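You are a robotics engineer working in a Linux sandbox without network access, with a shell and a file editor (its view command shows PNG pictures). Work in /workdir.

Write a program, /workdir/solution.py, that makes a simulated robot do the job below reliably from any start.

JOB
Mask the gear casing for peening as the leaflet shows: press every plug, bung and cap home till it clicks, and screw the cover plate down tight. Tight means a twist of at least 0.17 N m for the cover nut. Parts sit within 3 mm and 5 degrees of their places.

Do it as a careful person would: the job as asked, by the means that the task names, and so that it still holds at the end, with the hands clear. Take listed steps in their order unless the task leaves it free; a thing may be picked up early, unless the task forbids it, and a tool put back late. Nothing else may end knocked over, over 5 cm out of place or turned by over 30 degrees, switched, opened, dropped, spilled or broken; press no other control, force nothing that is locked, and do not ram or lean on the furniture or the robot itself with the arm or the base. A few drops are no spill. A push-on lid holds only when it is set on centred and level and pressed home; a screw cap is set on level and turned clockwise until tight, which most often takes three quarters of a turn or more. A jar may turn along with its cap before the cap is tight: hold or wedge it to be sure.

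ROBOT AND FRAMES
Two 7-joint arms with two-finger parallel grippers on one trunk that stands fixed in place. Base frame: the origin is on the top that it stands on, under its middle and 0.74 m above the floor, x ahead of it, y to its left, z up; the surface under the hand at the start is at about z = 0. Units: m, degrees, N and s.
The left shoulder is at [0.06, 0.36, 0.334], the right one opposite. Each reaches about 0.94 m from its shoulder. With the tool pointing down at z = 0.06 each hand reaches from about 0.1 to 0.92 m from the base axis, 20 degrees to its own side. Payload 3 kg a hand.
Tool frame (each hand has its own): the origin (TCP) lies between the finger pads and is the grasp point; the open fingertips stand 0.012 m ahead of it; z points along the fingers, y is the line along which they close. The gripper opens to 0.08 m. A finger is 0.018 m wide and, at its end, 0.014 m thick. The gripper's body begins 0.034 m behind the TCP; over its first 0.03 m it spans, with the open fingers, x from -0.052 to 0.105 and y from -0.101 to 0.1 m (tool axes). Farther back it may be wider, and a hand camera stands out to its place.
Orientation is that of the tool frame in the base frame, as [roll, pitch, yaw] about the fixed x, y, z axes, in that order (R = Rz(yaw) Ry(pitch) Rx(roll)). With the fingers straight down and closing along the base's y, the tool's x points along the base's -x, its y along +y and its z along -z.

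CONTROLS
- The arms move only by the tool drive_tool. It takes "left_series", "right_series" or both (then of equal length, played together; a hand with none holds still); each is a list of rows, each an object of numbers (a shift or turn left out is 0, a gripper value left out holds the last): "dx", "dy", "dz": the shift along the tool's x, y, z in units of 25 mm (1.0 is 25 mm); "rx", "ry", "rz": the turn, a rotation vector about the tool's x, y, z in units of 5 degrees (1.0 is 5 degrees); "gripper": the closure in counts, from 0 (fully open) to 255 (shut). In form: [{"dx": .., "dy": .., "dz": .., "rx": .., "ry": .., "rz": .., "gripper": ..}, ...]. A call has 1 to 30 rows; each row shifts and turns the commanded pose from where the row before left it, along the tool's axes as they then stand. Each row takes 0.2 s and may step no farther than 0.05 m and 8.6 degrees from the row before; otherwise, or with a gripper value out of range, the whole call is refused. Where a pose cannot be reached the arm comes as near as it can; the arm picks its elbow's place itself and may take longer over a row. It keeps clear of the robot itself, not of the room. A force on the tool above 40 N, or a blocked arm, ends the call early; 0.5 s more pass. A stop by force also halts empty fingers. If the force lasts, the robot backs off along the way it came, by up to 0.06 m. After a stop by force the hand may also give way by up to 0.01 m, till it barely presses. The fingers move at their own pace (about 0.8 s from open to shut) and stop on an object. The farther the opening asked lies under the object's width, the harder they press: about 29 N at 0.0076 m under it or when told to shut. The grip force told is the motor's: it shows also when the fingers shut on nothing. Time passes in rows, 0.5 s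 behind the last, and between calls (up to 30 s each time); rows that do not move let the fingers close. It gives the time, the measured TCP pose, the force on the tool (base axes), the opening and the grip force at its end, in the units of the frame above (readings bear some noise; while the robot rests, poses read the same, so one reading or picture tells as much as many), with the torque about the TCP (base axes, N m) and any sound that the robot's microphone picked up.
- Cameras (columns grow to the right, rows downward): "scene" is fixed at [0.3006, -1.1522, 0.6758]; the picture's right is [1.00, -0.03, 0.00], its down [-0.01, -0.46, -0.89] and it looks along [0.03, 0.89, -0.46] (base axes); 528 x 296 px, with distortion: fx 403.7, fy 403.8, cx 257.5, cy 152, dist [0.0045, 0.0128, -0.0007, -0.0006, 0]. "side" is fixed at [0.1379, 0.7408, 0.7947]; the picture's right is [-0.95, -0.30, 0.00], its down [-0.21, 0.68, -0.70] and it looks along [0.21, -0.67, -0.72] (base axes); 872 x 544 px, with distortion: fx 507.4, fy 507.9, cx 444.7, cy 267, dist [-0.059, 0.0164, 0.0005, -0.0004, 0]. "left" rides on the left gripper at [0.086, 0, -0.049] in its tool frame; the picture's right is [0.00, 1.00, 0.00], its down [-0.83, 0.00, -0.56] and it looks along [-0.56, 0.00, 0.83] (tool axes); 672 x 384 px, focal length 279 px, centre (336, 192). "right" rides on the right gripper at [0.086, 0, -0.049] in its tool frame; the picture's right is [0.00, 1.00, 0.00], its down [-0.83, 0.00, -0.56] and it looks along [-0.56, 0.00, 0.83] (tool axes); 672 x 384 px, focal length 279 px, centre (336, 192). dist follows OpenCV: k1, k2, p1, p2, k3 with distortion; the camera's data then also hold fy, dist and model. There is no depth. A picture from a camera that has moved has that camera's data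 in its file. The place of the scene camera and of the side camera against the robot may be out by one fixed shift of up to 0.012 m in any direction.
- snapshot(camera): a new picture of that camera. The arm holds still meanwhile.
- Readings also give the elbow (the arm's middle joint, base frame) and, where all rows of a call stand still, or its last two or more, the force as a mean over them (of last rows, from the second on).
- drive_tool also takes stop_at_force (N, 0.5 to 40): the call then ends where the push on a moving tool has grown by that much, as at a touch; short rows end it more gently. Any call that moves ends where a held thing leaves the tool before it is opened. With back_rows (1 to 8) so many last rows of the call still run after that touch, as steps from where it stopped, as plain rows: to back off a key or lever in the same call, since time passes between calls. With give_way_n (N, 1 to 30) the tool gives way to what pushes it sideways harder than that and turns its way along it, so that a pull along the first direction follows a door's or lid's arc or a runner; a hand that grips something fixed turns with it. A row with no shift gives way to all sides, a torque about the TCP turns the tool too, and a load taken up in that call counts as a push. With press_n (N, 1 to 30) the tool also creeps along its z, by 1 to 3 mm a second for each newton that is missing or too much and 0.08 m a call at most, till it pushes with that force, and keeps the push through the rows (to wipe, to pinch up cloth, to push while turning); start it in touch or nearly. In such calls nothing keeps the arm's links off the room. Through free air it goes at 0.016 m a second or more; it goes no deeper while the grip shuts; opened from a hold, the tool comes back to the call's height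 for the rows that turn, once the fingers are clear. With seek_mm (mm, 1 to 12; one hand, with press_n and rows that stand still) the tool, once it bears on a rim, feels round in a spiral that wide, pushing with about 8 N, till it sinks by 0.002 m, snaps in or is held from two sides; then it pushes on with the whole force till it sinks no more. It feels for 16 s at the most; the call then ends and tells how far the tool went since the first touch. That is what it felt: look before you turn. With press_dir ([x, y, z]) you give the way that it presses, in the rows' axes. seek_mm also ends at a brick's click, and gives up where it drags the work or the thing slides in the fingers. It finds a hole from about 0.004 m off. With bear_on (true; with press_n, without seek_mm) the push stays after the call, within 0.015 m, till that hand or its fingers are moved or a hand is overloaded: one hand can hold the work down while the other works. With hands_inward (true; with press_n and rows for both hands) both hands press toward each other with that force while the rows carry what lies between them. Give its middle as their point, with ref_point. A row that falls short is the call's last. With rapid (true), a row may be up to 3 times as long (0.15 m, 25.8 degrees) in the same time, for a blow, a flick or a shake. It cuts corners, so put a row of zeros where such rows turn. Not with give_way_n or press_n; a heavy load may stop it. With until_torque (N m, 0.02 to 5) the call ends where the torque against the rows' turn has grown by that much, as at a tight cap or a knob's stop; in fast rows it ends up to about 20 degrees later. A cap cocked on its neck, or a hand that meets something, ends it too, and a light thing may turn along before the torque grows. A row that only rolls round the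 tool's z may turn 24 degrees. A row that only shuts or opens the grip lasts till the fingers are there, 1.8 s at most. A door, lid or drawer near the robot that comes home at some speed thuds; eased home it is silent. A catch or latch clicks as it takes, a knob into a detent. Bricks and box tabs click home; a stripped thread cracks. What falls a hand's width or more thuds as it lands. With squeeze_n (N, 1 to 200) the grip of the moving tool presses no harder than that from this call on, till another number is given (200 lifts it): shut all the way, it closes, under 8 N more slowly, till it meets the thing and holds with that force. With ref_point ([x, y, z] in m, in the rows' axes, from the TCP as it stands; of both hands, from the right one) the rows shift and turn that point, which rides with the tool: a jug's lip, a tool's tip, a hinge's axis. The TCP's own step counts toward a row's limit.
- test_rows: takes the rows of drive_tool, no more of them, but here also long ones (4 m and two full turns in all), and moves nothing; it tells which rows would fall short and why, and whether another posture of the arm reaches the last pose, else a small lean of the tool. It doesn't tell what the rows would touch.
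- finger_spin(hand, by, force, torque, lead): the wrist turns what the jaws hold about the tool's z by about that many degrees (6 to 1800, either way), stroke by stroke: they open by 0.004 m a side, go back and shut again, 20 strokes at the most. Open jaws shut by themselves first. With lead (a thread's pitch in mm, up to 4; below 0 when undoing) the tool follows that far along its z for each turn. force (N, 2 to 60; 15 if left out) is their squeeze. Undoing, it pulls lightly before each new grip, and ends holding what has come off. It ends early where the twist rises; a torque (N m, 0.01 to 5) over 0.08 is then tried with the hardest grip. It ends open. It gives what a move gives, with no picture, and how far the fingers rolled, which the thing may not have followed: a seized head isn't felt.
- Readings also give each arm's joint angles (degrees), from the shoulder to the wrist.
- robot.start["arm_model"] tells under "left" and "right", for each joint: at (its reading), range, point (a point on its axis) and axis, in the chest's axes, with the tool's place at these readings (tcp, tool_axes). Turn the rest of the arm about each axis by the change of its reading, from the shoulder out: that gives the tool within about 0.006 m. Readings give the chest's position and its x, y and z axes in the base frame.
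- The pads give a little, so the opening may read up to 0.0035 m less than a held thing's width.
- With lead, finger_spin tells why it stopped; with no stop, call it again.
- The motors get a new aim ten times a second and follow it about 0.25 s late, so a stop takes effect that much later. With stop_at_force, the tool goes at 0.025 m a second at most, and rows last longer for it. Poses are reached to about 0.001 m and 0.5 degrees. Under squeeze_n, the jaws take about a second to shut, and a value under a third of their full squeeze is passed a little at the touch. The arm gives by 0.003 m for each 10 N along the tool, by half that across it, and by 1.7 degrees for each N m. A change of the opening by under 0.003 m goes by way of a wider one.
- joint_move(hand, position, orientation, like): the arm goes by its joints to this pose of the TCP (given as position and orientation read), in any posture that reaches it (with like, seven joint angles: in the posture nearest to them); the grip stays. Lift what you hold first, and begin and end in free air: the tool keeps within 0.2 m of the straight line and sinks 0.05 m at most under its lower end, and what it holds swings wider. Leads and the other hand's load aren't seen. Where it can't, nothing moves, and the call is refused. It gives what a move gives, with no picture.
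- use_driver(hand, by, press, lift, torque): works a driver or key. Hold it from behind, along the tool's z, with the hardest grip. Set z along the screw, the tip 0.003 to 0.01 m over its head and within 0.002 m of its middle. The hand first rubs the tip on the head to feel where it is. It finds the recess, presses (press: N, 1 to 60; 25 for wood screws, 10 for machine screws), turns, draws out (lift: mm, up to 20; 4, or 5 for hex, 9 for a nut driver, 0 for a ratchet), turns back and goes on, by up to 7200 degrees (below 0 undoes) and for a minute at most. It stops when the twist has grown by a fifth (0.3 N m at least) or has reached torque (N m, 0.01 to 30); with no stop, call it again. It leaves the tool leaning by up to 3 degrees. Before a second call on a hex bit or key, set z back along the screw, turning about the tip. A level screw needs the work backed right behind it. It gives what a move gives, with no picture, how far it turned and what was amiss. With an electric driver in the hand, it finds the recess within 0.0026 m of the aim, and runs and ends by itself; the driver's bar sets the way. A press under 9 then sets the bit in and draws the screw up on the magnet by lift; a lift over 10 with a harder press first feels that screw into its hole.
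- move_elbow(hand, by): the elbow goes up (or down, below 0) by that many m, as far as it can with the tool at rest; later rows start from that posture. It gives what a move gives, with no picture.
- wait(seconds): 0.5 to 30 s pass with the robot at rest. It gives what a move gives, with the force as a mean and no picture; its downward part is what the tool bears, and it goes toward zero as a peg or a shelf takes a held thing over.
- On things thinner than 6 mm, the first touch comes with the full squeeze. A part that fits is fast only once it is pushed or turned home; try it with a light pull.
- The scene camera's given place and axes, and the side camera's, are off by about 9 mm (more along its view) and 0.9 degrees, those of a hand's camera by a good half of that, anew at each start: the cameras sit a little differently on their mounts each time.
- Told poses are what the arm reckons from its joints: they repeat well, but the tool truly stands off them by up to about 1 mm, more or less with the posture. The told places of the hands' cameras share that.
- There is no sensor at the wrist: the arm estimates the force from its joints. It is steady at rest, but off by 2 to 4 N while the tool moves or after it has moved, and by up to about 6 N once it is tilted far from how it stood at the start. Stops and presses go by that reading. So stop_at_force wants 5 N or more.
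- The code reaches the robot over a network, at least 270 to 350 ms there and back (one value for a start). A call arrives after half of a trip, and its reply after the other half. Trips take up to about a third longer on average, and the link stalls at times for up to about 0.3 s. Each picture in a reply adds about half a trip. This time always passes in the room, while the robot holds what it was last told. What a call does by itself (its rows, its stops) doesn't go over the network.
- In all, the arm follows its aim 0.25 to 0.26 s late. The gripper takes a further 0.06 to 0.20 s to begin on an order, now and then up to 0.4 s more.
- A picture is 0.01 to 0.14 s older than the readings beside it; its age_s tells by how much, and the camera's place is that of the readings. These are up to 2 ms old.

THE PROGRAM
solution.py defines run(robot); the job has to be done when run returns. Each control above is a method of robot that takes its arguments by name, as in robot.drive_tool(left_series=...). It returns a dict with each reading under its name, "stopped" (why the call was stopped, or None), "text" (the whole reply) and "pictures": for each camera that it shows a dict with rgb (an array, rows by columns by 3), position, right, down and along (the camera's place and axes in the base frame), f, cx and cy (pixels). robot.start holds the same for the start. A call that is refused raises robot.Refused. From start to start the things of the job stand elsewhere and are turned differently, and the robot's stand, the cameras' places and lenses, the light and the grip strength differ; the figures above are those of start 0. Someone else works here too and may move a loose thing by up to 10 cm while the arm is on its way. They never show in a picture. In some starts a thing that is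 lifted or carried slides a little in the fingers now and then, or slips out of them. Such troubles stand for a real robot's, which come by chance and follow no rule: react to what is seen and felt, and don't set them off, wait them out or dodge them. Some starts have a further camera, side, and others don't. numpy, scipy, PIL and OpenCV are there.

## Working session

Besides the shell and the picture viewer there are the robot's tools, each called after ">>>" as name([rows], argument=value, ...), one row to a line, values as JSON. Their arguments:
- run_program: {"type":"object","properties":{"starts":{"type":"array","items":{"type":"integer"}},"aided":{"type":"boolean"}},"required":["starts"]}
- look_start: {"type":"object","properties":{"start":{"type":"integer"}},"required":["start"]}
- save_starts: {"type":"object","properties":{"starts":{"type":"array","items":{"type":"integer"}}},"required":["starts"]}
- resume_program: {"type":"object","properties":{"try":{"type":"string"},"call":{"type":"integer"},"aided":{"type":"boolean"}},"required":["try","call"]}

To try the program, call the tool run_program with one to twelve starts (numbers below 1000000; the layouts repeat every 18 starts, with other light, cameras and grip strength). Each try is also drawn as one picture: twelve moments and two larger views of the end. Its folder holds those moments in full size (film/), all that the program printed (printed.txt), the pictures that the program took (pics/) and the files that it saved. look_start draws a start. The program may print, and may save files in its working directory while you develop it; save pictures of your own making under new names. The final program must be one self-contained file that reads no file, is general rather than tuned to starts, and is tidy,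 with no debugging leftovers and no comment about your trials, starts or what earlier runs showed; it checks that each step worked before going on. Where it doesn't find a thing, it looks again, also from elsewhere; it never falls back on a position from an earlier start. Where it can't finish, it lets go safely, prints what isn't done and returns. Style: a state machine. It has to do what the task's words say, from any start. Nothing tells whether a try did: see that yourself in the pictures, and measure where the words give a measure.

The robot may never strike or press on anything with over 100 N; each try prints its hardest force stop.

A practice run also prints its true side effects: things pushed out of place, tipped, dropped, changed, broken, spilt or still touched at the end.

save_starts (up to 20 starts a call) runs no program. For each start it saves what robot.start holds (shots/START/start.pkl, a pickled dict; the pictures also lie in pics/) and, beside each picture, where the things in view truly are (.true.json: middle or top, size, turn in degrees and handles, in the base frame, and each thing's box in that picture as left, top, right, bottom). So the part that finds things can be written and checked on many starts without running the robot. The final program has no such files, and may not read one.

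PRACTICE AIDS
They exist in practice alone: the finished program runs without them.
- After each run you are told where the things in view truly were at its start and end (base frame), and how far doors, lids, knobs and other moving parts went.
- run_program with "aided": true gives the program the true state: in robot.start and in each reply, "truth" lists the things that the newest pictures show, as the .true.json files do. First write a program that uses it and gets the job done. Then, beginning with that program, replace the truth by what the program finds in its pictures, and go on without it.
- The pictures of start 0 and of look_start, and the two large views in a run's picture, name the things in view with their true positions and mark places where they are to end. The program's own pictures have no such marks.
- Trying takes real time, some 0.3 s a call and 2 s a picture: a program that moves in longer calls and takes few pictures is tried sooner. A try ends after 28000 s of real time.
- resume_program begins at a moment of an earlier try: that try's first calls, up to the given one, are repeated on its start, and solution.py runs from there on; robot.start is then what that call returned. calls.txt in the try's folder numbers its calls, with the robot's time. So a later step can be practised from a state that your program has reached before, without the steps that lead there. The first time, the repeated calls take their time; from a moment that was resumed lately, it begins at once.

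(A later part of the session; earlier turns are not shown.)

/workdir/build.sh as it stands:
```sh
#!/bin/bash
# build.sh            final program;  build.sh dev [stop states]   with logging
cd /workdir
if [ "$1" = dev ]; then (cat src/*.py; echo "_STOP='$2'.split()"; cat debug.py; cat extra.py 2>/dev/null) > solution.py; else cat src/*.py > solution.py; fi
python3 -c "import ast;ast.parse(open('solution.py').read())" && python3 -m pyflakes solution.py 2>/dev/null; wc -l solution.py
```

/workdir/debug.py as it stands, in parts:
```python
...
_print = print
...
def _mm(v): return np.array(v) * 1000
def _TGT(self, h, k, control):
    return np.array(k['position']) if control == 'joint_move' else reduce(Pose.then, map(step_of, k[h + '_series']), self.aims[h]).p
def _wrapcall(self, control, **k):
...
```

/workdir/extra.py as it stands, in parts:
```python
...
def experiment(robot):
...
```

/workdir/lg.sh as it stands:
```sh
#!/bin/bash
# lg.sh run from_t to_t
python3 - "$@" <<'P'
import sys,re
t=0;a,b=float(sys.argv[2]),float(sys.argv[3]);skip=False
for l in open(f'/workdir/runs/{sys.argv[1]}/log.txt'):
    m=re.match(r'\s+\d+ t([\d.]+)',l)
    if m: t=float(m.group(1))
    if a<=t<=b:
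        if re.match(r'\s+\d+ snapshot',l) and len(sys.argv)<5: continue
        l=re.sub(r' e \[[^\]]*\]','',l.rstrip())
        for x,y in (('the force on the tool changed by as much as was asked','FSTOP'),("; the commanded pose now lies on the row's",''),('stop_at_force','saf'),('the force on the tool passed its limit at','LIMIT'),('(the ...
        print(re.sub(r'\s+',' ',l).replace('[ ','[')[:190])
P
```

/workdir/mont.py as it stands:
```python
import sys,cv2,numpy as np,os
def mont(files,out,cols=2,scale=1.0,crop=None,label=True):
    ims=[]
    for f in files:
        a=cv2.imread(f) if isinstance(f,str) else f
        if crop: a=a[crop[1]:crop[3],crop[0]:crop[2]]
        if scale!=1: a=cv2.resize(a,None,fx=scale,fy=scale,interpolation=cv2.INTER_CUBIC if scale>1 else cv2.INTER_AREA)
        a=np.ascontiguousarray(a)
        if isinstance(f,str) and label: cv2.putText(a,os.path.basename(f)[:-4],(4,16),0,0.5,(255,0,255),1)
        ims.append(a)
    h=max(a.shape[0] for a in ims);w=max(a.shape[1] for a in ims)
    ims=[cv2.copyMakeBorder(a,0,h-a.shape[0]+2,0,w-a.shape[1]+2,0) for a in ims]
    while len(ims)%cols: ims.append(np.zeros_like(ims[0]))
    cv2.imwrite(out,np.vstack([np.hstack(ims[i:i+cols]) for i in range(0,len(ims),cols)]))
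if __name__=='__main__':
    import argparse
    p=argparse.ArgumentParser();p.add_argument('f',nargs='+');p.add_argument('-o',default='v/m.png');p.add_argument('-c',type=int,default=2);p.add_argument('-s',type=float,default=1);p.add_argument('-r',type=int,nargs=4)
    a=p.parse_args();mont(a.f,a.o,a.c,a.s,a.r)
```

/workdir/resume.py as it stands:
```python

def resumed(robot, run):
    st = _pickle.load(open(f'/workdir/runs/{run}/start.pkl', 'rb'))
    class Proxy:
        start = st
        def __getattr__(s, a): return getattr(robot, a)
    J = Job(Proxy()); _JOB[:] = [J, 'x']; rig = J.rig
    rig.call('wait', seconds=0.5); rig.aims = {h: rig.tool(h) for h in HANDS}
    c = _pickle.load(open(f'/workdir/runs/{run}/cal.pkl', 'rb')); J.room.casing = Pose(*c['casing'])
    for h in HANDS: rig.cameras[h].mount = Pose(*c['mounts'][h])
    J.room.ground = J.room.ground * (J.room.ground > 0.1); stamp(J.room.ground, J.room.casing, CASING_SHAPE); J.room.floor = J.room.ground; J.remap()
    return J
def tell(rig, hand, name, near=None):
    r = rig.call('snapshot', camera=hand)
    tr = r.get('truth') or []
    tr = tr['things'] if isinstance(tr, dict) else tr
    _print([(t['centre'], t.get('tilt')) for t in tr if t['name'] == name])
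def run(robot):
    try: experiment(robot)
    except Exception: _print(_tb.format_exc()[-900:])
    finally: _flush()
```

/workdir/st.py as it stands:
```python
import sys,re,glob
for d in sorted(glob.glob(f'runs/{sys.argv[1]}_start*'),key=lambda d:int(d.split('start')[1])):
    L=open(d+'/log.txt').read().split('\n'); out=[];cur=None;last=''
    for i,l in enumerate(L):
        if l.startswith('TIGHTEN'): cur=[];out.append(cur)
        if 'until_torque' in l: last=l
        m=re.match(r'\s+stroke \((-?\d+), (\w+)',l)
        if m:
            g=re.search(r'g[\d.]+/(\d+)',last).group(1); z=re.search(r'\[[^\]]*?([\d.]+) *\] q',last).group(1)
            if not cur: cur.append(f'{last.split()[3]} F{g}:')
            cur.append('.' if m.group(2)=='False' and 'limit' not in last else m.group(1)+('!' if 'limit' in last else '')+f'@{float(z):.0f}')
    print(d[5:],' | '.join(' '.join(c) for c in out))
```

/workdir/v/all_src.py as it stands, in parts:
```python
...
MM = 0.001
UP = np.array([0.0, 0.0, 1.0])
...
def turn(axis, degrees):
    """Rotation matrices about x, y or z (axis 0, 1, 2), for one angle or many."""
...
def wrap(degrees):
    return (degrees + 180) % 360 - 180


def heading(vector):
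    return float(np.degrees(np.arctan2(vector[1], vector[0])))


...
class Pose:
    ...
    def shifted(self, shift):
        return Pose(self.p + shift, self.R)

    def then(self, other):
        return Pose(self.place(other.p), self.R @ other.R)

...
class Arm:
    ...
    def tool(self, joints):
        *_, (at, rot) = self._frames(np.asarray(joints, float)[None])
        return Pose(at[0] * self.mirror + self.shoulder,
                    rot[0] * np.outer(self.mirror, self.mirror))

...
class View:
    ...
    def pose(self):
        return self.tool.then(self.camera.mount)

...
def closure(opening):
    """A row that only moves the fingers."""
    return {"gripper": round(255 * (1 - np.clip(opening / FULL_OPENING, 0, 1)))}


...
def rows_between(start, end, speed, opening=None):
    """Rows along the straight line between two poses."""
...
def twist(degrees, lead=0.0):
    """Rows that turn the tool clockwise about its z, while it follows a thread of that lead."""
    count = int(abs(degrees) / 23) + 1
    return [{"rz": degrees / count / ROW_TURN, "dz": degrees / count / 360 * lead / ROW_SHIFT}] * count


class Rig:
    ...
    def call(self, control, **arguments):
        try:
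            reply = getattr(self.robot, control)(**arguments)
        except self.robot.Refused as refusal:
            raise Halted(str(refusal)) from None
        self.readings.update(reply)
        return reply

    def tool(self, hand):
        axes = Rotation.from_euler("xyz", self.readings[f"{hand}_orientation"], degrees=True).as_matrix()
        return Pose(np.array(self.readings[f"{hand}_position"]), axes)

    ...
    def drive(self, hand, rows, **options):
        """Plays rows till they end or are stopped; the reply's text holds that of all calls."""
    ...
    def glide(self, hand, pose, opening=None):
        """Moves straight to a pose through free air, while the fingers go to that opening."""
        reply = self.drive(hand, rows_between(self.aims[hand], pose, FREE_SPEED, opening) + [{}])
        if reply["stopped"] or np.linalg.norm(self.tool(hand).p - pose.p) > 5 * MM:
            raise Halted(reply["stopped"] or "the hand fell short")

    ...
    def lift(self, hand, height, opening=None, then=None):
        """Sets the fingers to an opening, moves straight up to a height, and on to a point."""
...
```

```bash
cd /workdir
sed -i "s/return np.array(k\['position'\]) if control == 'joint_move' else reduce/return np.array(k['position']) if control == 'joint_move' else self.aims[h].p if control != 'drive_tool' else reduce/" debug.py; ./lg.sh 019_start29 150 330 | grep -v "drive1 \|drive1[45]" | head -60
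```

```text
 62 t151.8 joint l [369.2 817.6 318.1] q [-139 6 84 120 -6 58 -22] d3 F [0.5 0.5 -0.1] g54.2/0
 63 t156.0 joint r [440.1 -444.4 150.1] q [-30 -6 18 158 4 28 -106] d3 F [-0.4 -0.9 -0.8] g80.1/0
 66 t161.1 joint r [464.3 -420.4 149.6] q [-20 -3 12 155 2 29 -190] d8 F [-0.4 0.6 -1.3] g80.1/0
 casing [340.2 -31. 0. ] -0.04
 cover nut [464.4 -490.2 7. ] t1 n7
 cover nut [439.7 -420.8 10.6] t0 n7
CHOOSE
EXAMINE cover nut
 69 t167.6 joint r [452. -512.6 149.6] q [-28 -2 7 152 1 29 -82] d15 F [-0.1 -1.7 -1.5] g80.1/0
 72 t172.7 joint r [487. -502.9 150.3] q [-26 3 8 147 -1 31 -168] d2 F [-1. -0.6 -0.2] g80.1/0
 casing [340.2 -31. 0. ] -0.04
 cover nut [439.7 -420.8 10.9] t0 n7
 cover nut [464.3 -490.1 7.3] t2 n7
CHOOSE
 plan right cover nut [439.7 -420.8 10.9] t0 -> [374.7 -123.6 79.4] cost 3.4 1.1 0.3 th7 o0.0 z15.4 w18 cpu 1.7
APPROACH cover nut
 75 t178.3 joint r [440. -420.3 149.9] q [-21 -5 12 155 9 36 -152] d3 F [0. -0.2 -0.1] g80.1/0
 76 t179.9 drive4 r [439.6 -421.2 68.7] q [-21 10 11 154 7 22 -152] F [0. -1.1 -0.2] g42.0/0
 plan right cover nut [439.6 -421. 10.6] t0 -> [374.7 -123.6 79.4] cost 3.4 1.2 0.3 th7 o0.0 z15.4 w18 cpu 0.9
GRIP cover nut
 80 t188.9 drive6 r [439.5 -421.1 149.6] q [-21 -5 12 155 9 36 -152] F [0. -0.7 -1.6] g24.1/44
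 held [0.4 -0. 8.2] lean -7.2 -0.0
CARRY cover nut
 81 t191.5 joint r [374.5 -123.6 149.8] q [28 -4 8 154 8 36 -150] d5 F [0.1 -0.3 -1. ] g23.8/44
 82 t193.0 drive3 r [374.9 -123.7 112.4] q [28 3 8 154 8 29 -151] F [-0.5 -0.7 -1.6] g23.8/44
 in_hand True
 held [0.4 0.2 8.3] lean -6.9 0.4 shift [0.3 -0.3 0. ]
SET cover nut
 84 t197.0 drive12 r [375.5 -123.3 95.1] q [28 6 8 153 7 27 -150] F [-0.3 0.3 -0.6] g23.8/44 {'saf': 7} STOP 12 (right): FSTOP line, as far along as the tool got
RELEASE cover nut
 85 t199.1 drive5 r [374.8 -123.7 150.4] q [28 -4 8 153 7 36 -150] F [0.1 0. -0.4] g33.6/0
 shows_at ('cover nut', np.True_)
CHOOSE
TIGHTEN cover nut
 87 t206.0 joint r [369.4 -817.8 317.7] q [-139 8 85 120 -7 58 -21] d2 F [0. -0.2 -0.8] g33.6/0
 88 t210.6 joint l [610.5 145.8 265.3] q [-18 11 40 120 -7 46 49] d1 F [0.5 0.1 -1. ] g54.2/0
 89 t213.7 joint l [375. -123.8 149.9] q [49 20 8 121 -4 39 90] d0 F [0.3 0.8 -1.1] g54.2/0
 90 t215.1 drive3 l [374.3 -123.6 119.6] q [49 23 8 122 -6 35 91] F [-0.7 0.6 0.5] g34.3/0
 92 t218.2 drive8 l [375.3 -123.1 94.3] q [50 26 7 122 -6 32 91] F [-0.9 0.4 -0.4] g34.3/0 {'saf': 10}
 94 t223.0 drive12 l [373.9 -122.7 93.3] q [5 42 53 118 -50 45 -151] F [-2.4 -0.4 -0.2] g23.4/44 {'ut': 0.25}
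 stroke (270, False, -0.11)
 97 t232.2 drive12 l [373.7 -122.6 92.3] q [4 43 54 118 -51 46 -150] F [-4.2 -0.4 0. ] g23.4/44 {'ut': 0.25}
 stroke (270, False, -0.03)
 100 t240.9 drive12 l [373.7 -122.6 91.6] q [4 43 54 118 -51 45 -151] F [-4.5 1.1 -0.2] g23.4/45 {'ut': 0.25}
 stroke (270, False, 0.01)
 103 t250.0 drive12 l [373.9 -122.9 90.5] q [5 43 53 118 -50 45 -151] F [-3.7 -0.5 -0.9] g23.4/44 {'ut': 0.25}
 stroke (270, False, -0.06)
 106 t259.0 drive12 l [373.5 -122.3 89. ] q [4 44 54 118 -51 45 -151] F [-3.6 1.4 1.1] g23.4/44 {'ut': 0.25}
 stroke (270, False, -0.15)
 109 t268.9 drive12 l [373.8 -122.6 88.2] q [5 44 53 118 -51 45 -151] F [-1.7 -0.6 0.4] g23.8/44 {'ut': 0.25}
 stroke (270, False, -0.01)
 112 t277.3 drive12 l [373.6 -122.6 86.9] q [4 44 54 118 -52 46 -150] F [-3.3 1.3 -0.5] g23.4/44 {'ut': 0.25}
 stroke (270, False, -0.26)
 115 t286.8 drive12 l [373.5 -122.4 85.7] q [4 44 53 118 -52 45 -150] F [-4.7 3.9 2.3] g23.4/44 {'ut': 0.25}
 stroke (270, False, -0.05)
 118 t294.0 drive12 l [375.7 -123.5 85.2] q [48 28 8 121 -7 32 77] F [-1.1 -0.9 1.4] g23.8/44 {'ut': 0.25} STOP 2 (left): TQ
 119 t295.9 drive4 l [375.5 -123.8 87.7] q [51 27 5 121 -5 32 90] F [-1.2 -0.2 -0.2] g34.7/0
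 stroke (15, True, -0.13)
 121 t298.6 drive12 l [375.6 -124.1 87.7] q [47 28 10 121 -9 32 68] F [-1.5 -0.9 0.5] g23.8/44 {'ut': 0.25} STOP 3 (left): TQ
 122 t300.7 drive5 l [375.8 -122.5 88.5] q [51 27 5 121 -5 32 90] F [-0.3 -0.5 -1.1] g34.7/0
```

```bash
cd /workdir && cat > x.py <<'E'
def experiment(robot):
    J = resumed(robot, '019_start29'); rig = J.rig; h = J.hand = 'left'
    start = Pose(np.r_[.3748, -.1234, .088], rig.tool(h).R)
    rig.glide(h, start)
    def yaw():
        tr = rig.call('snapshot', camera=h).get('truth') or []
        tr = tr['things'] if isinstance(tr, dict) else tr
        return [{a: b for a, b in t.items() if a in ('turn', 'yaw', 'turned')} or t for t in tr if t['name'] == 'cover nut']
    def trial(sq, thr, step=23, deg=92, pose=start):
        if sq: rig.drive(h, [closure(0)], squeeze_n=sq)
        F = rig.readings[h + '_gripper_force']
        r = rig.drive(h, [{'rz': step / 5}] * int(deg / step), **({'until_torque': thr} if thr else {}))
        rig.drive(h, [closure(0.034)] + rows_between(rig.aims[h], rig.aims[h], 1)); rig.aims[h] = rig.tool(h)
        a = wrap(heading(pose.R[:, 0]) - heading(rig.tool(h).R[:, 0]))
        back = twist(-a); rig.drive(h, back + rows_between(reduce(Pose.then, map(step_of, back), rig.aims[h]), pose, 0.025) + [{}])
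        return bool(r['stopped']), F
    _print(yaw())
    for sq in (6, 6, 6, 6, 10, 10, 15, 15, 20, 20, 25, 25, 30, 30, 37, 37, 200, 200):
        s, F = trial(sq, None, 23, 138); _print(sq, F, yaw())
    for sq, thr in ((0, 0.1), (15, 0.16), (22, 0.2), (30, 0.26), (200, 0.36)):
        seq = []
        for i in range(12):
            s, F = trial(sq, thr); seq.append(f"{thr:.2f}{'S' if s else ''}"); thr = max(thr + (0.025 if s else -0.025), 0.025)
        _print(sq, F, *seq)
    _print(yaw())
    for fo, tq in ((60, 0.18), (60, 0.3), (60, 0.6)):
        r = rig.call('finger_spin', hand=h, by=90, force=fo, torque=tq, lead=0.1)
        _print(tq, [l for l in r['text'].split('\n') if not l.startswith(('left_', 'right_', 'chest', 'right joint', 'left joint'))], yaw())
        rig.aims[h] = rig.tool(h); rig.glide(h, start, 0.034)
    rig.lift(h, 0.15)
E
cat resume.py x.py > extra.py; ./build.sh dev; ./lg.sh 019_start29 277 283
```

```text
2378 solution.py
 112 t277.3 drive12 l [373.6 -122.6 86.9] q [4 44 54 118 -52 46 -150] F [-3.3 1.3 -0.5] g23.4/44 {'ut': 0.25}
 113 t281.8 drive14 l [375.9 -122.3 86.8] q [50 27 6 122 -5 31 90] F [-0.9 1.4 0.3] g34.7/0
 stroke (270, False, -0.26)
```

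>>> resume_program(try="019_start29", call=113, aided=true)

```text
start 29: the program ran to its end; ended at 863 s after 332 calls; force stops 0; side effects: none; picture: runs/021_start29/film.png
truly, at the start (base frame, m): cover plate middle [0.292, -0.315, 0.009], turned 0.0 degrees; small plug middle [0.495, 0.253, 0.017], turned 163.0 degrees; small plug middle [0.428, 0.345, 0.008], turned -17.0 degrees; small plug middle [0.302, 0.365, 0.017], turned -47.0 degrees; small plug middle [0.368, 0.39, 0.017], turned 48.0 degrees; small plug middle [0.276, 0.255, 0.012], turned -73.0 degrees; small plug middle [0.359, 0.154, 0.017], turned 165.0 degrees; wide plug middle [0.47, 0.139, 0.017], turned 6.0 degrees; wide plug middle [0.46, 0.27, 0.011], turned 90.0 degrees; large bung middle [0.502, -0.154, 0.017], turned -93.0 degrees; small bung middle [0.581, -0.298, 0.017], turned -178.0 degrees; stud cap middle [0.492, 0.045, 0.011], turned -119.0 degrees; stud cap middle [0.17, -0.08, 0.011], turned 52.0 degrees; stud cap middle [0.356, -0.319, 0.015], turned -119.0 degrees; stud cap middle [0.227, -0.417, 0.011], turned 112.0 degrees; cover nut middle [0.44, -0.421, 0.012], turned 170.0 degrees
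truly, at the end (base frame, m): cover plate middle [0.339, -0.124, 0.067], turned 90.0 degrees; small plug middle [0.495, 0.253, 0.017], turned 163.0 degrees; small plug middle [0.428, 0.345, 0.008], turned -17.0 degrees; small plug middle [0.302, 0.365, 0.017], turned -47.0 degrees; small plug middle [0.368, 0.39, 0.017], turned 48.0 degrees; small plug middle [0.276, 0.255, 0.012], turned -73.0 degrees; small plug middle [0.359, 0.154, 0.017], turned 165.0 degrees; wide plug middle [0.47, 0.139, 0.017], turned 6.0 degrees; wide plug middle [0.46, 0.27, 0.011], turned 90.0 degrees; large bung middle [0.502, -0.154, 0.017], turned -93.0 degrees; small bung middle [0.581, -0.298, 0.017], turned -178.0 degrees; stud cap middle [0.492, 0.045, 0.011], turned -119.0 degrees; stud cap middle [0.17, -0.08, 0.011], turned 52.0 degrees; stud cap middle [0.356, -0.319, 0.015], turned -119.0 degrees; stud cap middle [0.227, -0.417, 0.011], turned 112.0 degrees; cover nut middle [0.374, -0.124, 0.079], turned -167.0 degrees
[{'yaw': 134.0}]
6 4.7 [{'yaw': -2.0}]
6 5.3 [{'yaw': -121.0}]
6 5.1 [{'yaw': -145.0}]
6 4.4 [{'yaw': -148.0}]
10 11.8 [{'yaw': -152.0}]
10 11.3 [{'yaw': -154.0}]
15 13.2 [{'yaw': -155.0}]
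15 12.2 [{'yaw': -156.0}]
20 17.2 [{'yaw': -157.0}]
20 17.2 [{'yaw': -157.0}]
25 26.0 [{'yaw': -159.0}]
25 25.5 [{'yaw': -159.0}]
30 28.7 [{'yaw': -160.0}]
30 29.4 [{'yaw': -161.0}]
37 33.9 [{'yaw': -161.0}]
37 34.0 [{'yaw': -162.0}]
200 43.8 [{'yaw': -162.0}]
200 44.1 [{'yaw': -162.0}]
0 0.0 0.10 0.08 0.05 0.03S 0.05 0.03S 0.05 0.03S 0.05 0.03 0.03S 0.05S
15 12.4 0.16S 0.18 0.16S 0.18 0.16S 0.18S 0.21 0.18S 0.21 0.18 0.16S 0.18
22 21.2 0.20 0.18 0.15S 0.18S 0.20 0.18S 0.20S 0.23S 0.25 0.23 0.20S 0.23S
30 28.7 0.26S 0.29S 0.31S 0.34S 0.36 0.34S 0.36 0.34 0.31 0.29S 0.31S 0.34S
200 43.5 0.36S 0.39S 0.41 0.39S 0.41 0.39S 0.41S 0.44 0.41 0.39S 0.41 0.39S
[{'yaw': -166.0}]
0.18 ['t: 832.0', 'fingers rolled: 2.0', 'strokes: 2', 'stopped: the twist at the wrist rose to the torque asked for'] [{'yaw': -166.0}]
0.3 ['t: 846.5', 'fingers rolled: 2.0', 'strokes: 2', 'stopped: the twist at the wrist rose to the torque asked for'] [{'yaw': -167.0}]
0.6 ['t: 857.1', 'fingers rolled: 90.0', 'strokes: 2'] [{'yaw': -167.0}]
```

```bash
cd /workdir; grep -l crack runs/019*/log.txt runs/02*/log.txt
cat > x.py <<'E'
def experiment(robot):
    J = resumed(robot, '019_start29'); rig = J.rig; h = J.hand = 'left'
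    start = Pose(np.r_[.3748, -.1234, .088], rig.tool(h).R)
    top = start.shifted(UP * 13 * MM)
    rig.glide(h, start)
    def yaw():
        tr = rig.call('snapshot', camera=h).get('truth') or []
        tr = tr['things'] if isinstance(tr, dict) else tr
        return [t['yaw'] for t in tr if t['name'] == 'cover nut']
    def back_to(pose):
        rig.aims[h] = rig.tool(h)
        a = wrap(heading(pose.R[:, 0]) - heading(rig.tool(h).R[:, 0]))
        back = twist(-a); rig.drive(h, back + rows_between(reduce(Pose.then, map(step_of, back), rig.aims[h]), pose, 0.025) + [{}])
    def trial(sq, thr, step=23, deg=92, pose=start):
        rig.drive(h, [closure(0)], squeeze_n=sq)
        F = rig.readings[h + '_gripper_force']
        r = rig.drive(h, [{'rz': step / 5}] * int(deg / step), **({'until_torque': thr} if thr else {}))
        rig.drive(h, [closure(0.034)]); back_to(pose)
        return bool(r['stopped']), F
    def rub(press, thr, step=23, deg=92):
        r = rig.drive(h, [{}] * 8, press_n=press, bear_on=True); z = rig.tool(h).p[2]; F = r[h + '_ft_force'][2]
        r = rig.drive(h, [{'rz': step / 5}] * int(deg / step), press_n=press, **({'until_torque': thr} if thr else {}))
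        p = rig.tool(h).p
        rig.lift(h, top.p[2]); back_to(top)
        return bool(r['stopped']), (F, round(z * 1000, 1), _mm(p))
    for sq in (18,) * 7:
        s, F = trial(sq, None, 23, 138); _print(sq, F, yaw())
    rig.glide(h, top); rig.drive(h, [closure(0.018)], squeeze_n=200)
    for press in (15, 15, 22, 22, 30, 30, 30):
        s, F = rub(press, None, 23, 138); _print('rub', press, F, yaw())
    rig.drive(h, [closure(0.034)]); rig.glide(h, start)
    for sq in (30, 200, 200):
        s, F = trial(sq, None, 23, 138); _print(sq, F, yaw())
    rig.glide(h, top)
    for op in (12, 19):
        rig.drive(h, [closure(op * MM)], squeeze_n=200); seq = []; thr = 0.25
        for i in range(10):
            s, F = rub(30, thr); seq.append(f"{thr:.2f}{'S' if s else ''}"); thr = max(thr + (0.03 if s else -0.03), 0.025)
        _print(op, F, *seq, yaw())
    rig.lift(h, 0.15)
E
cat resume.py x.py > extra.py; ./build.sh dev
```

```text
2388 solution.py
```

>>> resume_program(try="019_start29", call=113, aided=true)

```text
start 29: the program ran to its end; ended at 566 s after 177 calls; force stops 27, the hardest at 45 N; side effects: none; picture: runs/022_start29/film.png
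truly, at the start (base frame, m): cover plate middle [0.292, -0.315, 0.009], turned 0.0 degrees; small plug middle [0.495, 0.253, 0.017], turned 163.0 degrees; small plug middle [0.428, 0.345, 0.008], turned -17.0 degrees; small plug middle [0.302, 0.365, 0.017], turned -47.0 degrees; small plug middle [0.368, 0.39, 0.017], turned 48.0 degrees; small plug middle [0.276, 0.255, 0.012], turned -73.0 degrees; small plug middle [0.359, 0.154, 0.017], turned 165.0 degrees; wide plug middle [0.47, 0.139, 0.017], turned 6.0 degrees; wide plug middle [0.46, 0.27, 0.011], turned 90.0 degrees; large bung middle [0.502, -0.154, 0.017], turned -93.0 degrees; small bung middle [0.581, -0.298, 0.017], turned -178.0 degrees; stud cap middle [0.492, 0.045, 0.011], turned -119.0 degrees; stud cap middle [0.17, -0.08, 0.011], turned 52.0 degrees; stud cap middle [0.356, -0.319, 0.015], turned -119.0 degrees; stud cap middle [0.227, -0.417, 0.011], turned 112.0 degrees; cover nut middle [0.44, -0.421, 0.012], turned 170.0 degrees
truly, at the end (base frame, m): cover plate middle [0.339, -0.124, 0.067], turned 90.0 degrees; small plug middle [0.495, 0.253, 0.017], turned 163.0 degrees; small plug middle [0.428, 0.345, 0.008], turned -17.0 degrees; small plug middle [0.302, 0.365, 0.017], turned -47.0 degrees; small plug middle [0.368, 0.39, 0.017], turned 48.0 degrees; small plug middle [0.276, 0.255, 0.012], turned -73.0 degrees; small plug middle [0.359, 0.154, 0.017], turned 165.0 degrees; wide plug middle [0.47, 0.139, 0.017], turned 6.0 degrees; wide plug middle [0.46, 0.27, 0.011], turned 90.0 degrees; large bung middle [0.502, -0.154, 0.017], turned -93.0 degrees; small bung middle [0.581, -0.298, 0.017], turned -178.0 degrees; stud cap middle [0.492, 0.045, 0.011], turned -119.0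 degrees; stud cap middle [0.17, -0.08, 0.011], turned 52.0 degrees; stud cap middle [0.356, -0.319, 0.015], turned -119.0 degrees; stud cap middle [0.227, -0.417, 0.011], turned 112.0 degrees; cover nut middle [0.374, -0.124, 0.079], turned -163.0 degrees
18 17.2 [-3.0]
18 16.9 [-139.0]
18 16.7 [-149.0]
18 17.2 [-151.0]
18 16.6 [-152.0]
18 17.4 [-154.0]
18 16.9 [-155.0]
rub 15 (15.4, np.float64(99.4), array([ 371.2, -126.2,   99.4])) [-155.0]
rub 15 (14.6, np.float64(99.5), array([ 372.7, -125.3,   99.5])) [-155.0]
rub 22 (22.4, np.float64(99.5), array([ 373.1, -126.7,   99.6])) [-156.0]
rub 22 (23.2, np.float64(99.3), array([ 372. , -126.7,  100.1])) [-156.0]
rub 30 (31.2, np.float64(99.5), array([ 374. , -127.3,   99.7])) [-156.0]
rub 30 (30.5, np.float64(99.4), array([ 373.6, -127.4,   99.7])) [-156.0]
rub 30 (28.8, np.float64(99.5), array([ 372.3, -128.8,   99.5])) [-156.0]
30 26.1 [-156.0]
200 43.7 [-162.0]
200 44.2 [-163.0]
12 (28.8, np.float64(99.7), array([ 376. , -125.1,  100.1])) 0.25S 0.28S 0.31S 0.34S 0.37S 0.40S 0.43S 0.46S 0.49S 0.52S [-163.0]
19 (29.8, np.float64(99.2), array([ 371. , -128.4,   99.5])) 0.25S 0.28S 0.31S 0.34S 0.37S 0.40S 0.43S 0.46S 0.49S 0.52S [-163.0]
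```

```bash
cd /workdir; for d in runs/01[0-4]*; do echo -n "${d#runs/} "; cat $d/log.txt $d/printed.txt 2>/dev/null | grep -o "g[0-9.]*/[0-9]*" | cut -d/ -f2 | sort -n | tail -1; echo; done | grep . | tr '\n' ';'; echo; grep -h -i "force\|grip" runs/010_start*/printed.txt | head -12 | cut -c1-200
cat > x.py <<'E'
def experiment(robot):
    J = resumed(robot, '019_start29'); rig = J.rig; h = J.hand = 'left'
    start = Pose(np.r_[.3748, -.1234, .088], rig.tool(h).R).then(Pose(np.zeros(3), turn(2, 40)))
    rig.glide(h, start)
    def yaw():
        tr = rig.call('snapshot', camera=h).get('truth') or []
        tr = tr['things'] if isinstance(tr, dict) else tr
        return [t['yaw'] for t in tr if t['name'] == 'cover nut'][0]
    def back_to(pose):
        rig.aims[h] = rig.tool(h)
        a = wrap(heading(pose.R[:, 0]) - heading(rig.tool(h).R[:, 0]))
        back = twist(-a); rig.drive(h, back + rows_between(reduce(Pose.then, map(step_of, back), rig.aims[h]), pose, 0.025) + [{}])
    def trial(sq, deg=138, step=23, pose=start, pre=(), **opt):
        rig.drive(h, [closure(0)] + list(pre), squeeze_n=sq)
        r = rig.drive(h, [{'rz': np.sign(deg) * step / 5}] * int(abs(deg) / step), **opt)
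        rig.drive(h, [closure(0.034)]); back_to(pose)
        return ('!' if 'limit' in (r['stopped'] or '') else 's' if r['stopped'] else '')
    def undo():
        rig.glide(h, start); trial(200, -30, 10)
    trial(200); trial(200, 130, 10); _print(yaw())
    out = []
    for thr in (0.1, 0.15, 0.2, 0.25, 0.3, 0.35):
        out.append((thr, trial(200, 30, 1, until_torque=thr), yaw()))
    _print('slow ut', out); undo(); out = []
    for tq in (0.1, 0.17, 0.22, 0.28, 0.34):
        r = rig.call('finger_spin', hand=h, by=90, force=30, torque=tq, lead=0.1)
        out.append((tq, 'rose' in r['text'], yaw())); rig.aims[h] = rig.tool(h); rig.glide(h, start, 0.034)
    _print('spin', out)
    off = lambda x=0, y=0, z=0, rx=0, ry=0: start.then(Pose(np.array([x, y, z]) * MM, turn(0, rx) @ turn(1, ry)))
    for name, n, kw in (('base', 5, {}), ('slow', 4, dict(step=4, deg=120)), ('short', 8, dict(step=10, deg=20)),
                        ('high', 4, dict(pose=off(z=-6))), ('xoff', 4, dict(pose=off(x=6), ref_point=[-0.006, 0, 0])),
                        ('ecc', 4, dict(pose=off(x=1.5))), ('roll', 4, dict(pose=off(rx=4))), ('base', 5, {})):
        undo(); rig.glide(h, kw.get('pose', start))
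        _print(name, [trial(18, **kw) + '%.0f' % yaw() for _ in range(n)])
    rig.lift(h, 0.15)
E
cat resume.py x.py > extra.py; ./build.sh dev
```

```text
010_start0 ;010_start13 ;010_start17 ;010_start2 ;010_start3 ;010_start5 ;010_start6 ;010_start8 ;011_start13 ;012_start0 ;013_start0 ;014_start1 0;014_start2 0;014_start3 0;014_start4 0;014_start5 0;014_start6 0;
2383 solution.py
```

>>> resume_program(try="019_start29", call=113, aided=true)

```text
start 29: the program ran to its end; ended at 659 s after 198 calls; force stops 0; side effects: cover nut is still touched; picture: runs/023_start29/film.png
truly, at the start (base frame, m): cover plate middle [0.292, -0.315, 0.009], turned 0.0 degrees; small plug middle [0.495, 0.253, 0.017], turned 163.0 degrees; small plug middle [0.428, 0.345, 0.008], turned -17.0 degrees; small plug middle [0.302, 0.365, 0.017], turned -47.0 degrees; small plug middle [0.368, 0.39, 0.017], turned 48.0 degrees; small plug middle [0.276, 0.255, 0.012], turned -73.0 degrees; small plug middle [0.359, 0.154, 0.017], turned 165.0 degrees; wide plug middle [0.47, 0.139, 0.017], turned 6.0 degrees; wide plug middle [0.46, 0.27, 0.011], turned 90.0 degrees; large bung middle [0.502, -0.154, 0.017], turned -93.0 degrees; small bung middle [0.581, -0.298, 0.017], turned -178.0 degrees; stud cap middle [0.492, 0.045, 0.011], turned -119.0 degrees; stud cap middle [0.17, -0.08, 0.011], turned 52.0 degrees; stud cap middle [0.356, -0.319, 0.015], turned -119.0 degrees; stud cap middle [0.227, -0.417, 0.011], turned 112.0 degrees; cover nut middle [0.44, -0.421, 0.012], turned 170.0 degrees
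truly, at the end (base frame, m): cover plate middle [0.339, -0.124, 0.067], turned 90.0 degrees; small plug middle [0.495, 0.253, 0.017], turned 163.0 degrees; small plug middle [0.428, 0.345, 0.008], turned -17.0 degrees; small plug middle [0.302, 0.365, 0.017], turned -47.0 degrees; small plug middle [0.368, 0.39, 0.017], turned 48.0 degrees; small plug middle [0.276, 0.255, 0.012], turned -73.0 degrees; small plug middle [0.359, 0.154, 0.017], turned 165.0 degrees; wide plug middle [0.47, 0.139, 0.017], turned 6.0 degrees; wide plug middle [0.46, 0.27, 0.011], turned 90.0 degrees; large bung middle [0.502, -0.154, 0.017], turned -93.0 degrees; small bung middle [0.581, -0.298, 0.017], turned -178.0 degrees; stud cap middle [0.492, 0.045, 0.011], turned -119.0 degrees; stud cap middle [0.17, -0.08, 0.011], turned 52.0 degrees; stud cap middle [0.356, -0.319, 0.015], turned -119.0 degrees; stud cap middle [0.227, -0.417, 0.011], turned 112.0 degrees; cover nut middle [0.374, -0.124, 0.08], turned -118.0 degrees
-134.0
slow ut [(0.1, 's', -137.0), (0.15, 's', -140.0), (0.2, 's', -144.0), (0.25, 's', -158.0), (0.3, 's', -158.0), (0.35, 's', -159.0)]
spin [(0.1, True, -146.0), (0.17, True, -149.0), (0.22, True, -152.0), (0.28, True, -153.0), (0.34, False, -154.0)]
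base ['-150', '-154', '-155', '-156', '-156']
slow ['-149', '-150', '-150', '-151']
short ['-136', '-140', '-144', '-148', '-148', '-148', '-149', '-149']
high ['-146', '-147', '-147', '-148']
Traceback (most recent call last):
  File "solution.py", line 2346, in run
    try: experiment(robot)
         ~~~~~~~~~~^^^^^^^
  File "solution.py", line 2382, in experiment
    _print(name, [trial(18, **kw) + '%.0f' % yaw() for _ in range(n)])
                  ~~~~~^^^^^^^^^^
  File "solution.py", line 2363, in trial
    r = rig.drive(h, [{'rz': np.sign(deg) * step / 5}] * int(abs(deg) / step), **opt)
  File "solution.py", line 1737, in drive
    reply = self.call("drive_tool", **{f"{hand}_series": some}, **options)
  File "solution.py", line 2263, in _wrapcall
    r = _call(self, control, **k)
  File "solution.py", line 1705, in call
    raise Halted(str(refusal)) from None
<run_path>.Halted: row 1 steps farther than a row can; nothing moved
```

```bash
cd /workdir && rm -f extra.py
./lg.sh 019_start22 0 110 x | head -50; ls runs/019_start22/film runs/019_start22/pics | head -40
```

```text
SURVEY
 1 t1.9 drive5 l [419.9 384.7 339.5] q [-4 -34 0 150 0 64 -4] F [0.2 -0.3 -0.6] g80.0/0
 2 t4.4 drive8 r [420.2 -44.2 340.4] q [30 -12 11 131 3 61 39] F [-0.2 -1.8 0.4] g80.0/0
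 3 t10.2 joint r [368.9 -817.9 317.6] q [-138 7 83 120 -7 58 -22] d3 F [-0.2 -1.3 0.1] g80.0/0
 4 t11.9 joint l [379.4 560.2 299.9] q [-29 -8 4 131 -13 88 -21] d1 F [0.4 -2.6 0.9] g80.0/0
 6 snapshot left
 7 t15.4 joint l [399.9 500.4 299.9] q [-25 -27 3 149 -1 63 -22] d1 F [0.3 0.2 0. ] g80.0/0
 9 snapshot left
 10 t18.4 joint r [369.9 -817.4 317.6] q [-138 7 83 120 -7 58 -22] d3 F [-0.2 -1. 1.1] g80.0/0
 11 t20.8 joint l [399.5 179.9 300.1] q [25 -22 1 146 5 64 24] d0 F [-0.1 0.7 -0.1] g80.0/0
 13 snapshot left
 14 t23.6 joint r [369.9 -817.4 317.6] q [-138 7 83 120 -7 58 -22] d3 F [-0.6 -2.4 0. ] g80.0/0
 15 t25.4 joint l [330.6 210.2 270.2] q [20 -9 0 139 14 93 15] d0 F [-0.3 -2.7 0.8] g80.0/0
 17 snapshot left
 18 t32.7 joint l [369.4 817.3 317.5] q [-138 7 84 120 -6 58 -22] d3 F [0.5 -0.1 -1.4] g80.0/0
 19 t36.9 joint r [380.3 -480. 299.8] q [-28 -13 12 136 -7 89 -15] d0 F [1.5 -1.9 0.5] g80.0/0
 21 snapshot right
 22 t40.3 joint r [400.3 -419.8 299.8] q [-9 -30 0 152 -1 64 -9] d0 F [1.2 -1.3 0.1] g80.0/0
 24 snapshot right
 25 t44.6 joint r [399.6 -99.6 300.1] q [34 -15 2 139 5 63 33] d2 F [-0.1 -2. 1.7] g80.0/0
 27 snapshot right
 28 t48.1 joint r [330.2 -130. 270.1] q [12 -4 16 133 21 92 21] d0 F [-0.4 -1.4 0.2] g80.0/0
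 30 snapshot right
 31 t63.9 joint r [286.6 200.6 199.9] q [128 32 -65 121 61 46 100] d2 F [-0.6 -1.5 1. ] g80.0/0
 33 snapshot right
 34 t68.8 joint r [294.3 210.1 199.7] q [60 24 4 104 17 61 54] d1 F [0. -0.4 0.5] g80.0/0
 36 snapshot right
 37 t73.0 joint r [286.3 220. 199.5] q [72 31 -3 91 0 75 -6] d0 F [0.1 -0.9 0.2] g80.0/0
 39 snapshot right
 40 t77.7 joint r [632.4 -37.5 353.1] q [11 17 21 95 -8 64 -9] d1 F [-0.2 -1.1 0.8] g80.0/0
 41 t79.9 joint r [672.4 -163.4 351.3] q [-10 15 31 100 -8 63 -10] d130 F [-0.8 0. 0. ] g80.0/0 stopped (right): LIMIT 40 N 
PRINT Halted in survey: stopped (right hand): LIMIT 40 N ; the commanded pose is now the measured one
RECOVER
SURVEY
 42 t81.1 drive2 l [369.8 816.7 339.8] q [-140 -4 83 118 6 61 -31] F [1.2 1.1 -0.8] g80.0/0
 43 t83.9 drive10 r [420.1 -162.9 352.6] q [-4 -32 30 144 18 61 -19] F [-0.8 -0.7 0.1] g80.0/0
 44 t88.8 joint r [369.6 -817.7 317.8] q [-139 7 84 120 -7 58 -22] d2 F [-0.3 -0.5 1. ] g80.0/0
 45 t92.2 joint l [391.8 541.3 299.6] q [-54 -8 18 131 15 89 18] d0 F [0.2 3.5 -0.8] g80.0/0
 47 snapshot left
 48 t95.8 joint l [448.3 529.8 300.1] q [-26 -16 3 140 0 62 -6] d1 F [0.1 0.6 -1.3] g80.0/0
 50 snapshot left
 51 t100.1 joint l [418.9 161.6 300.1] q [21 -18 8 141 0 64 -15] d1 F [-1.5 0.6 1.9] g80.0/0
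 53 snapshot left
 54 t103.7 joint l [351.8 214.1 270.1] q [42 -5 -16 133 1 96 3] d1 F [1.3 -3.6 1.7] g80.0/0
 56 snapshot left
runs/019_start22/film:
00_0s.png
01_38s.png
02_84s.png
03_125s.png
04_207s.png
05_291s.png
06_370s.png
07_518s.png
08_717s.png
09_888s.png
10_1040s.png
11_1179s.png

runs/019_start22/pics:
000_left.json
000_left.png
000_right.json
000_right.png
000_scene.json
000_scene.png
000_side.json
000_side.png
007_left.json
007_left.png
011_left.json
011_left.png
016_left.json
016_left.png
021_left.json
021_left.png
027_right.json
027_right.png
030_right.json
030_right.png
034_right.json
034_right.png
037_right.json
037_right.png
042_right.json
```

```bash
cd /workdir && python3 -c "
from mont import mont
import glob
f=sorted(glob.glob('runs/019_start22/pics/000*.png'))
mont([x for x in f if 'scene' in x or 'side' in x or 'right' in x],'v/m.png',2)"
```

```text
(no output)
```

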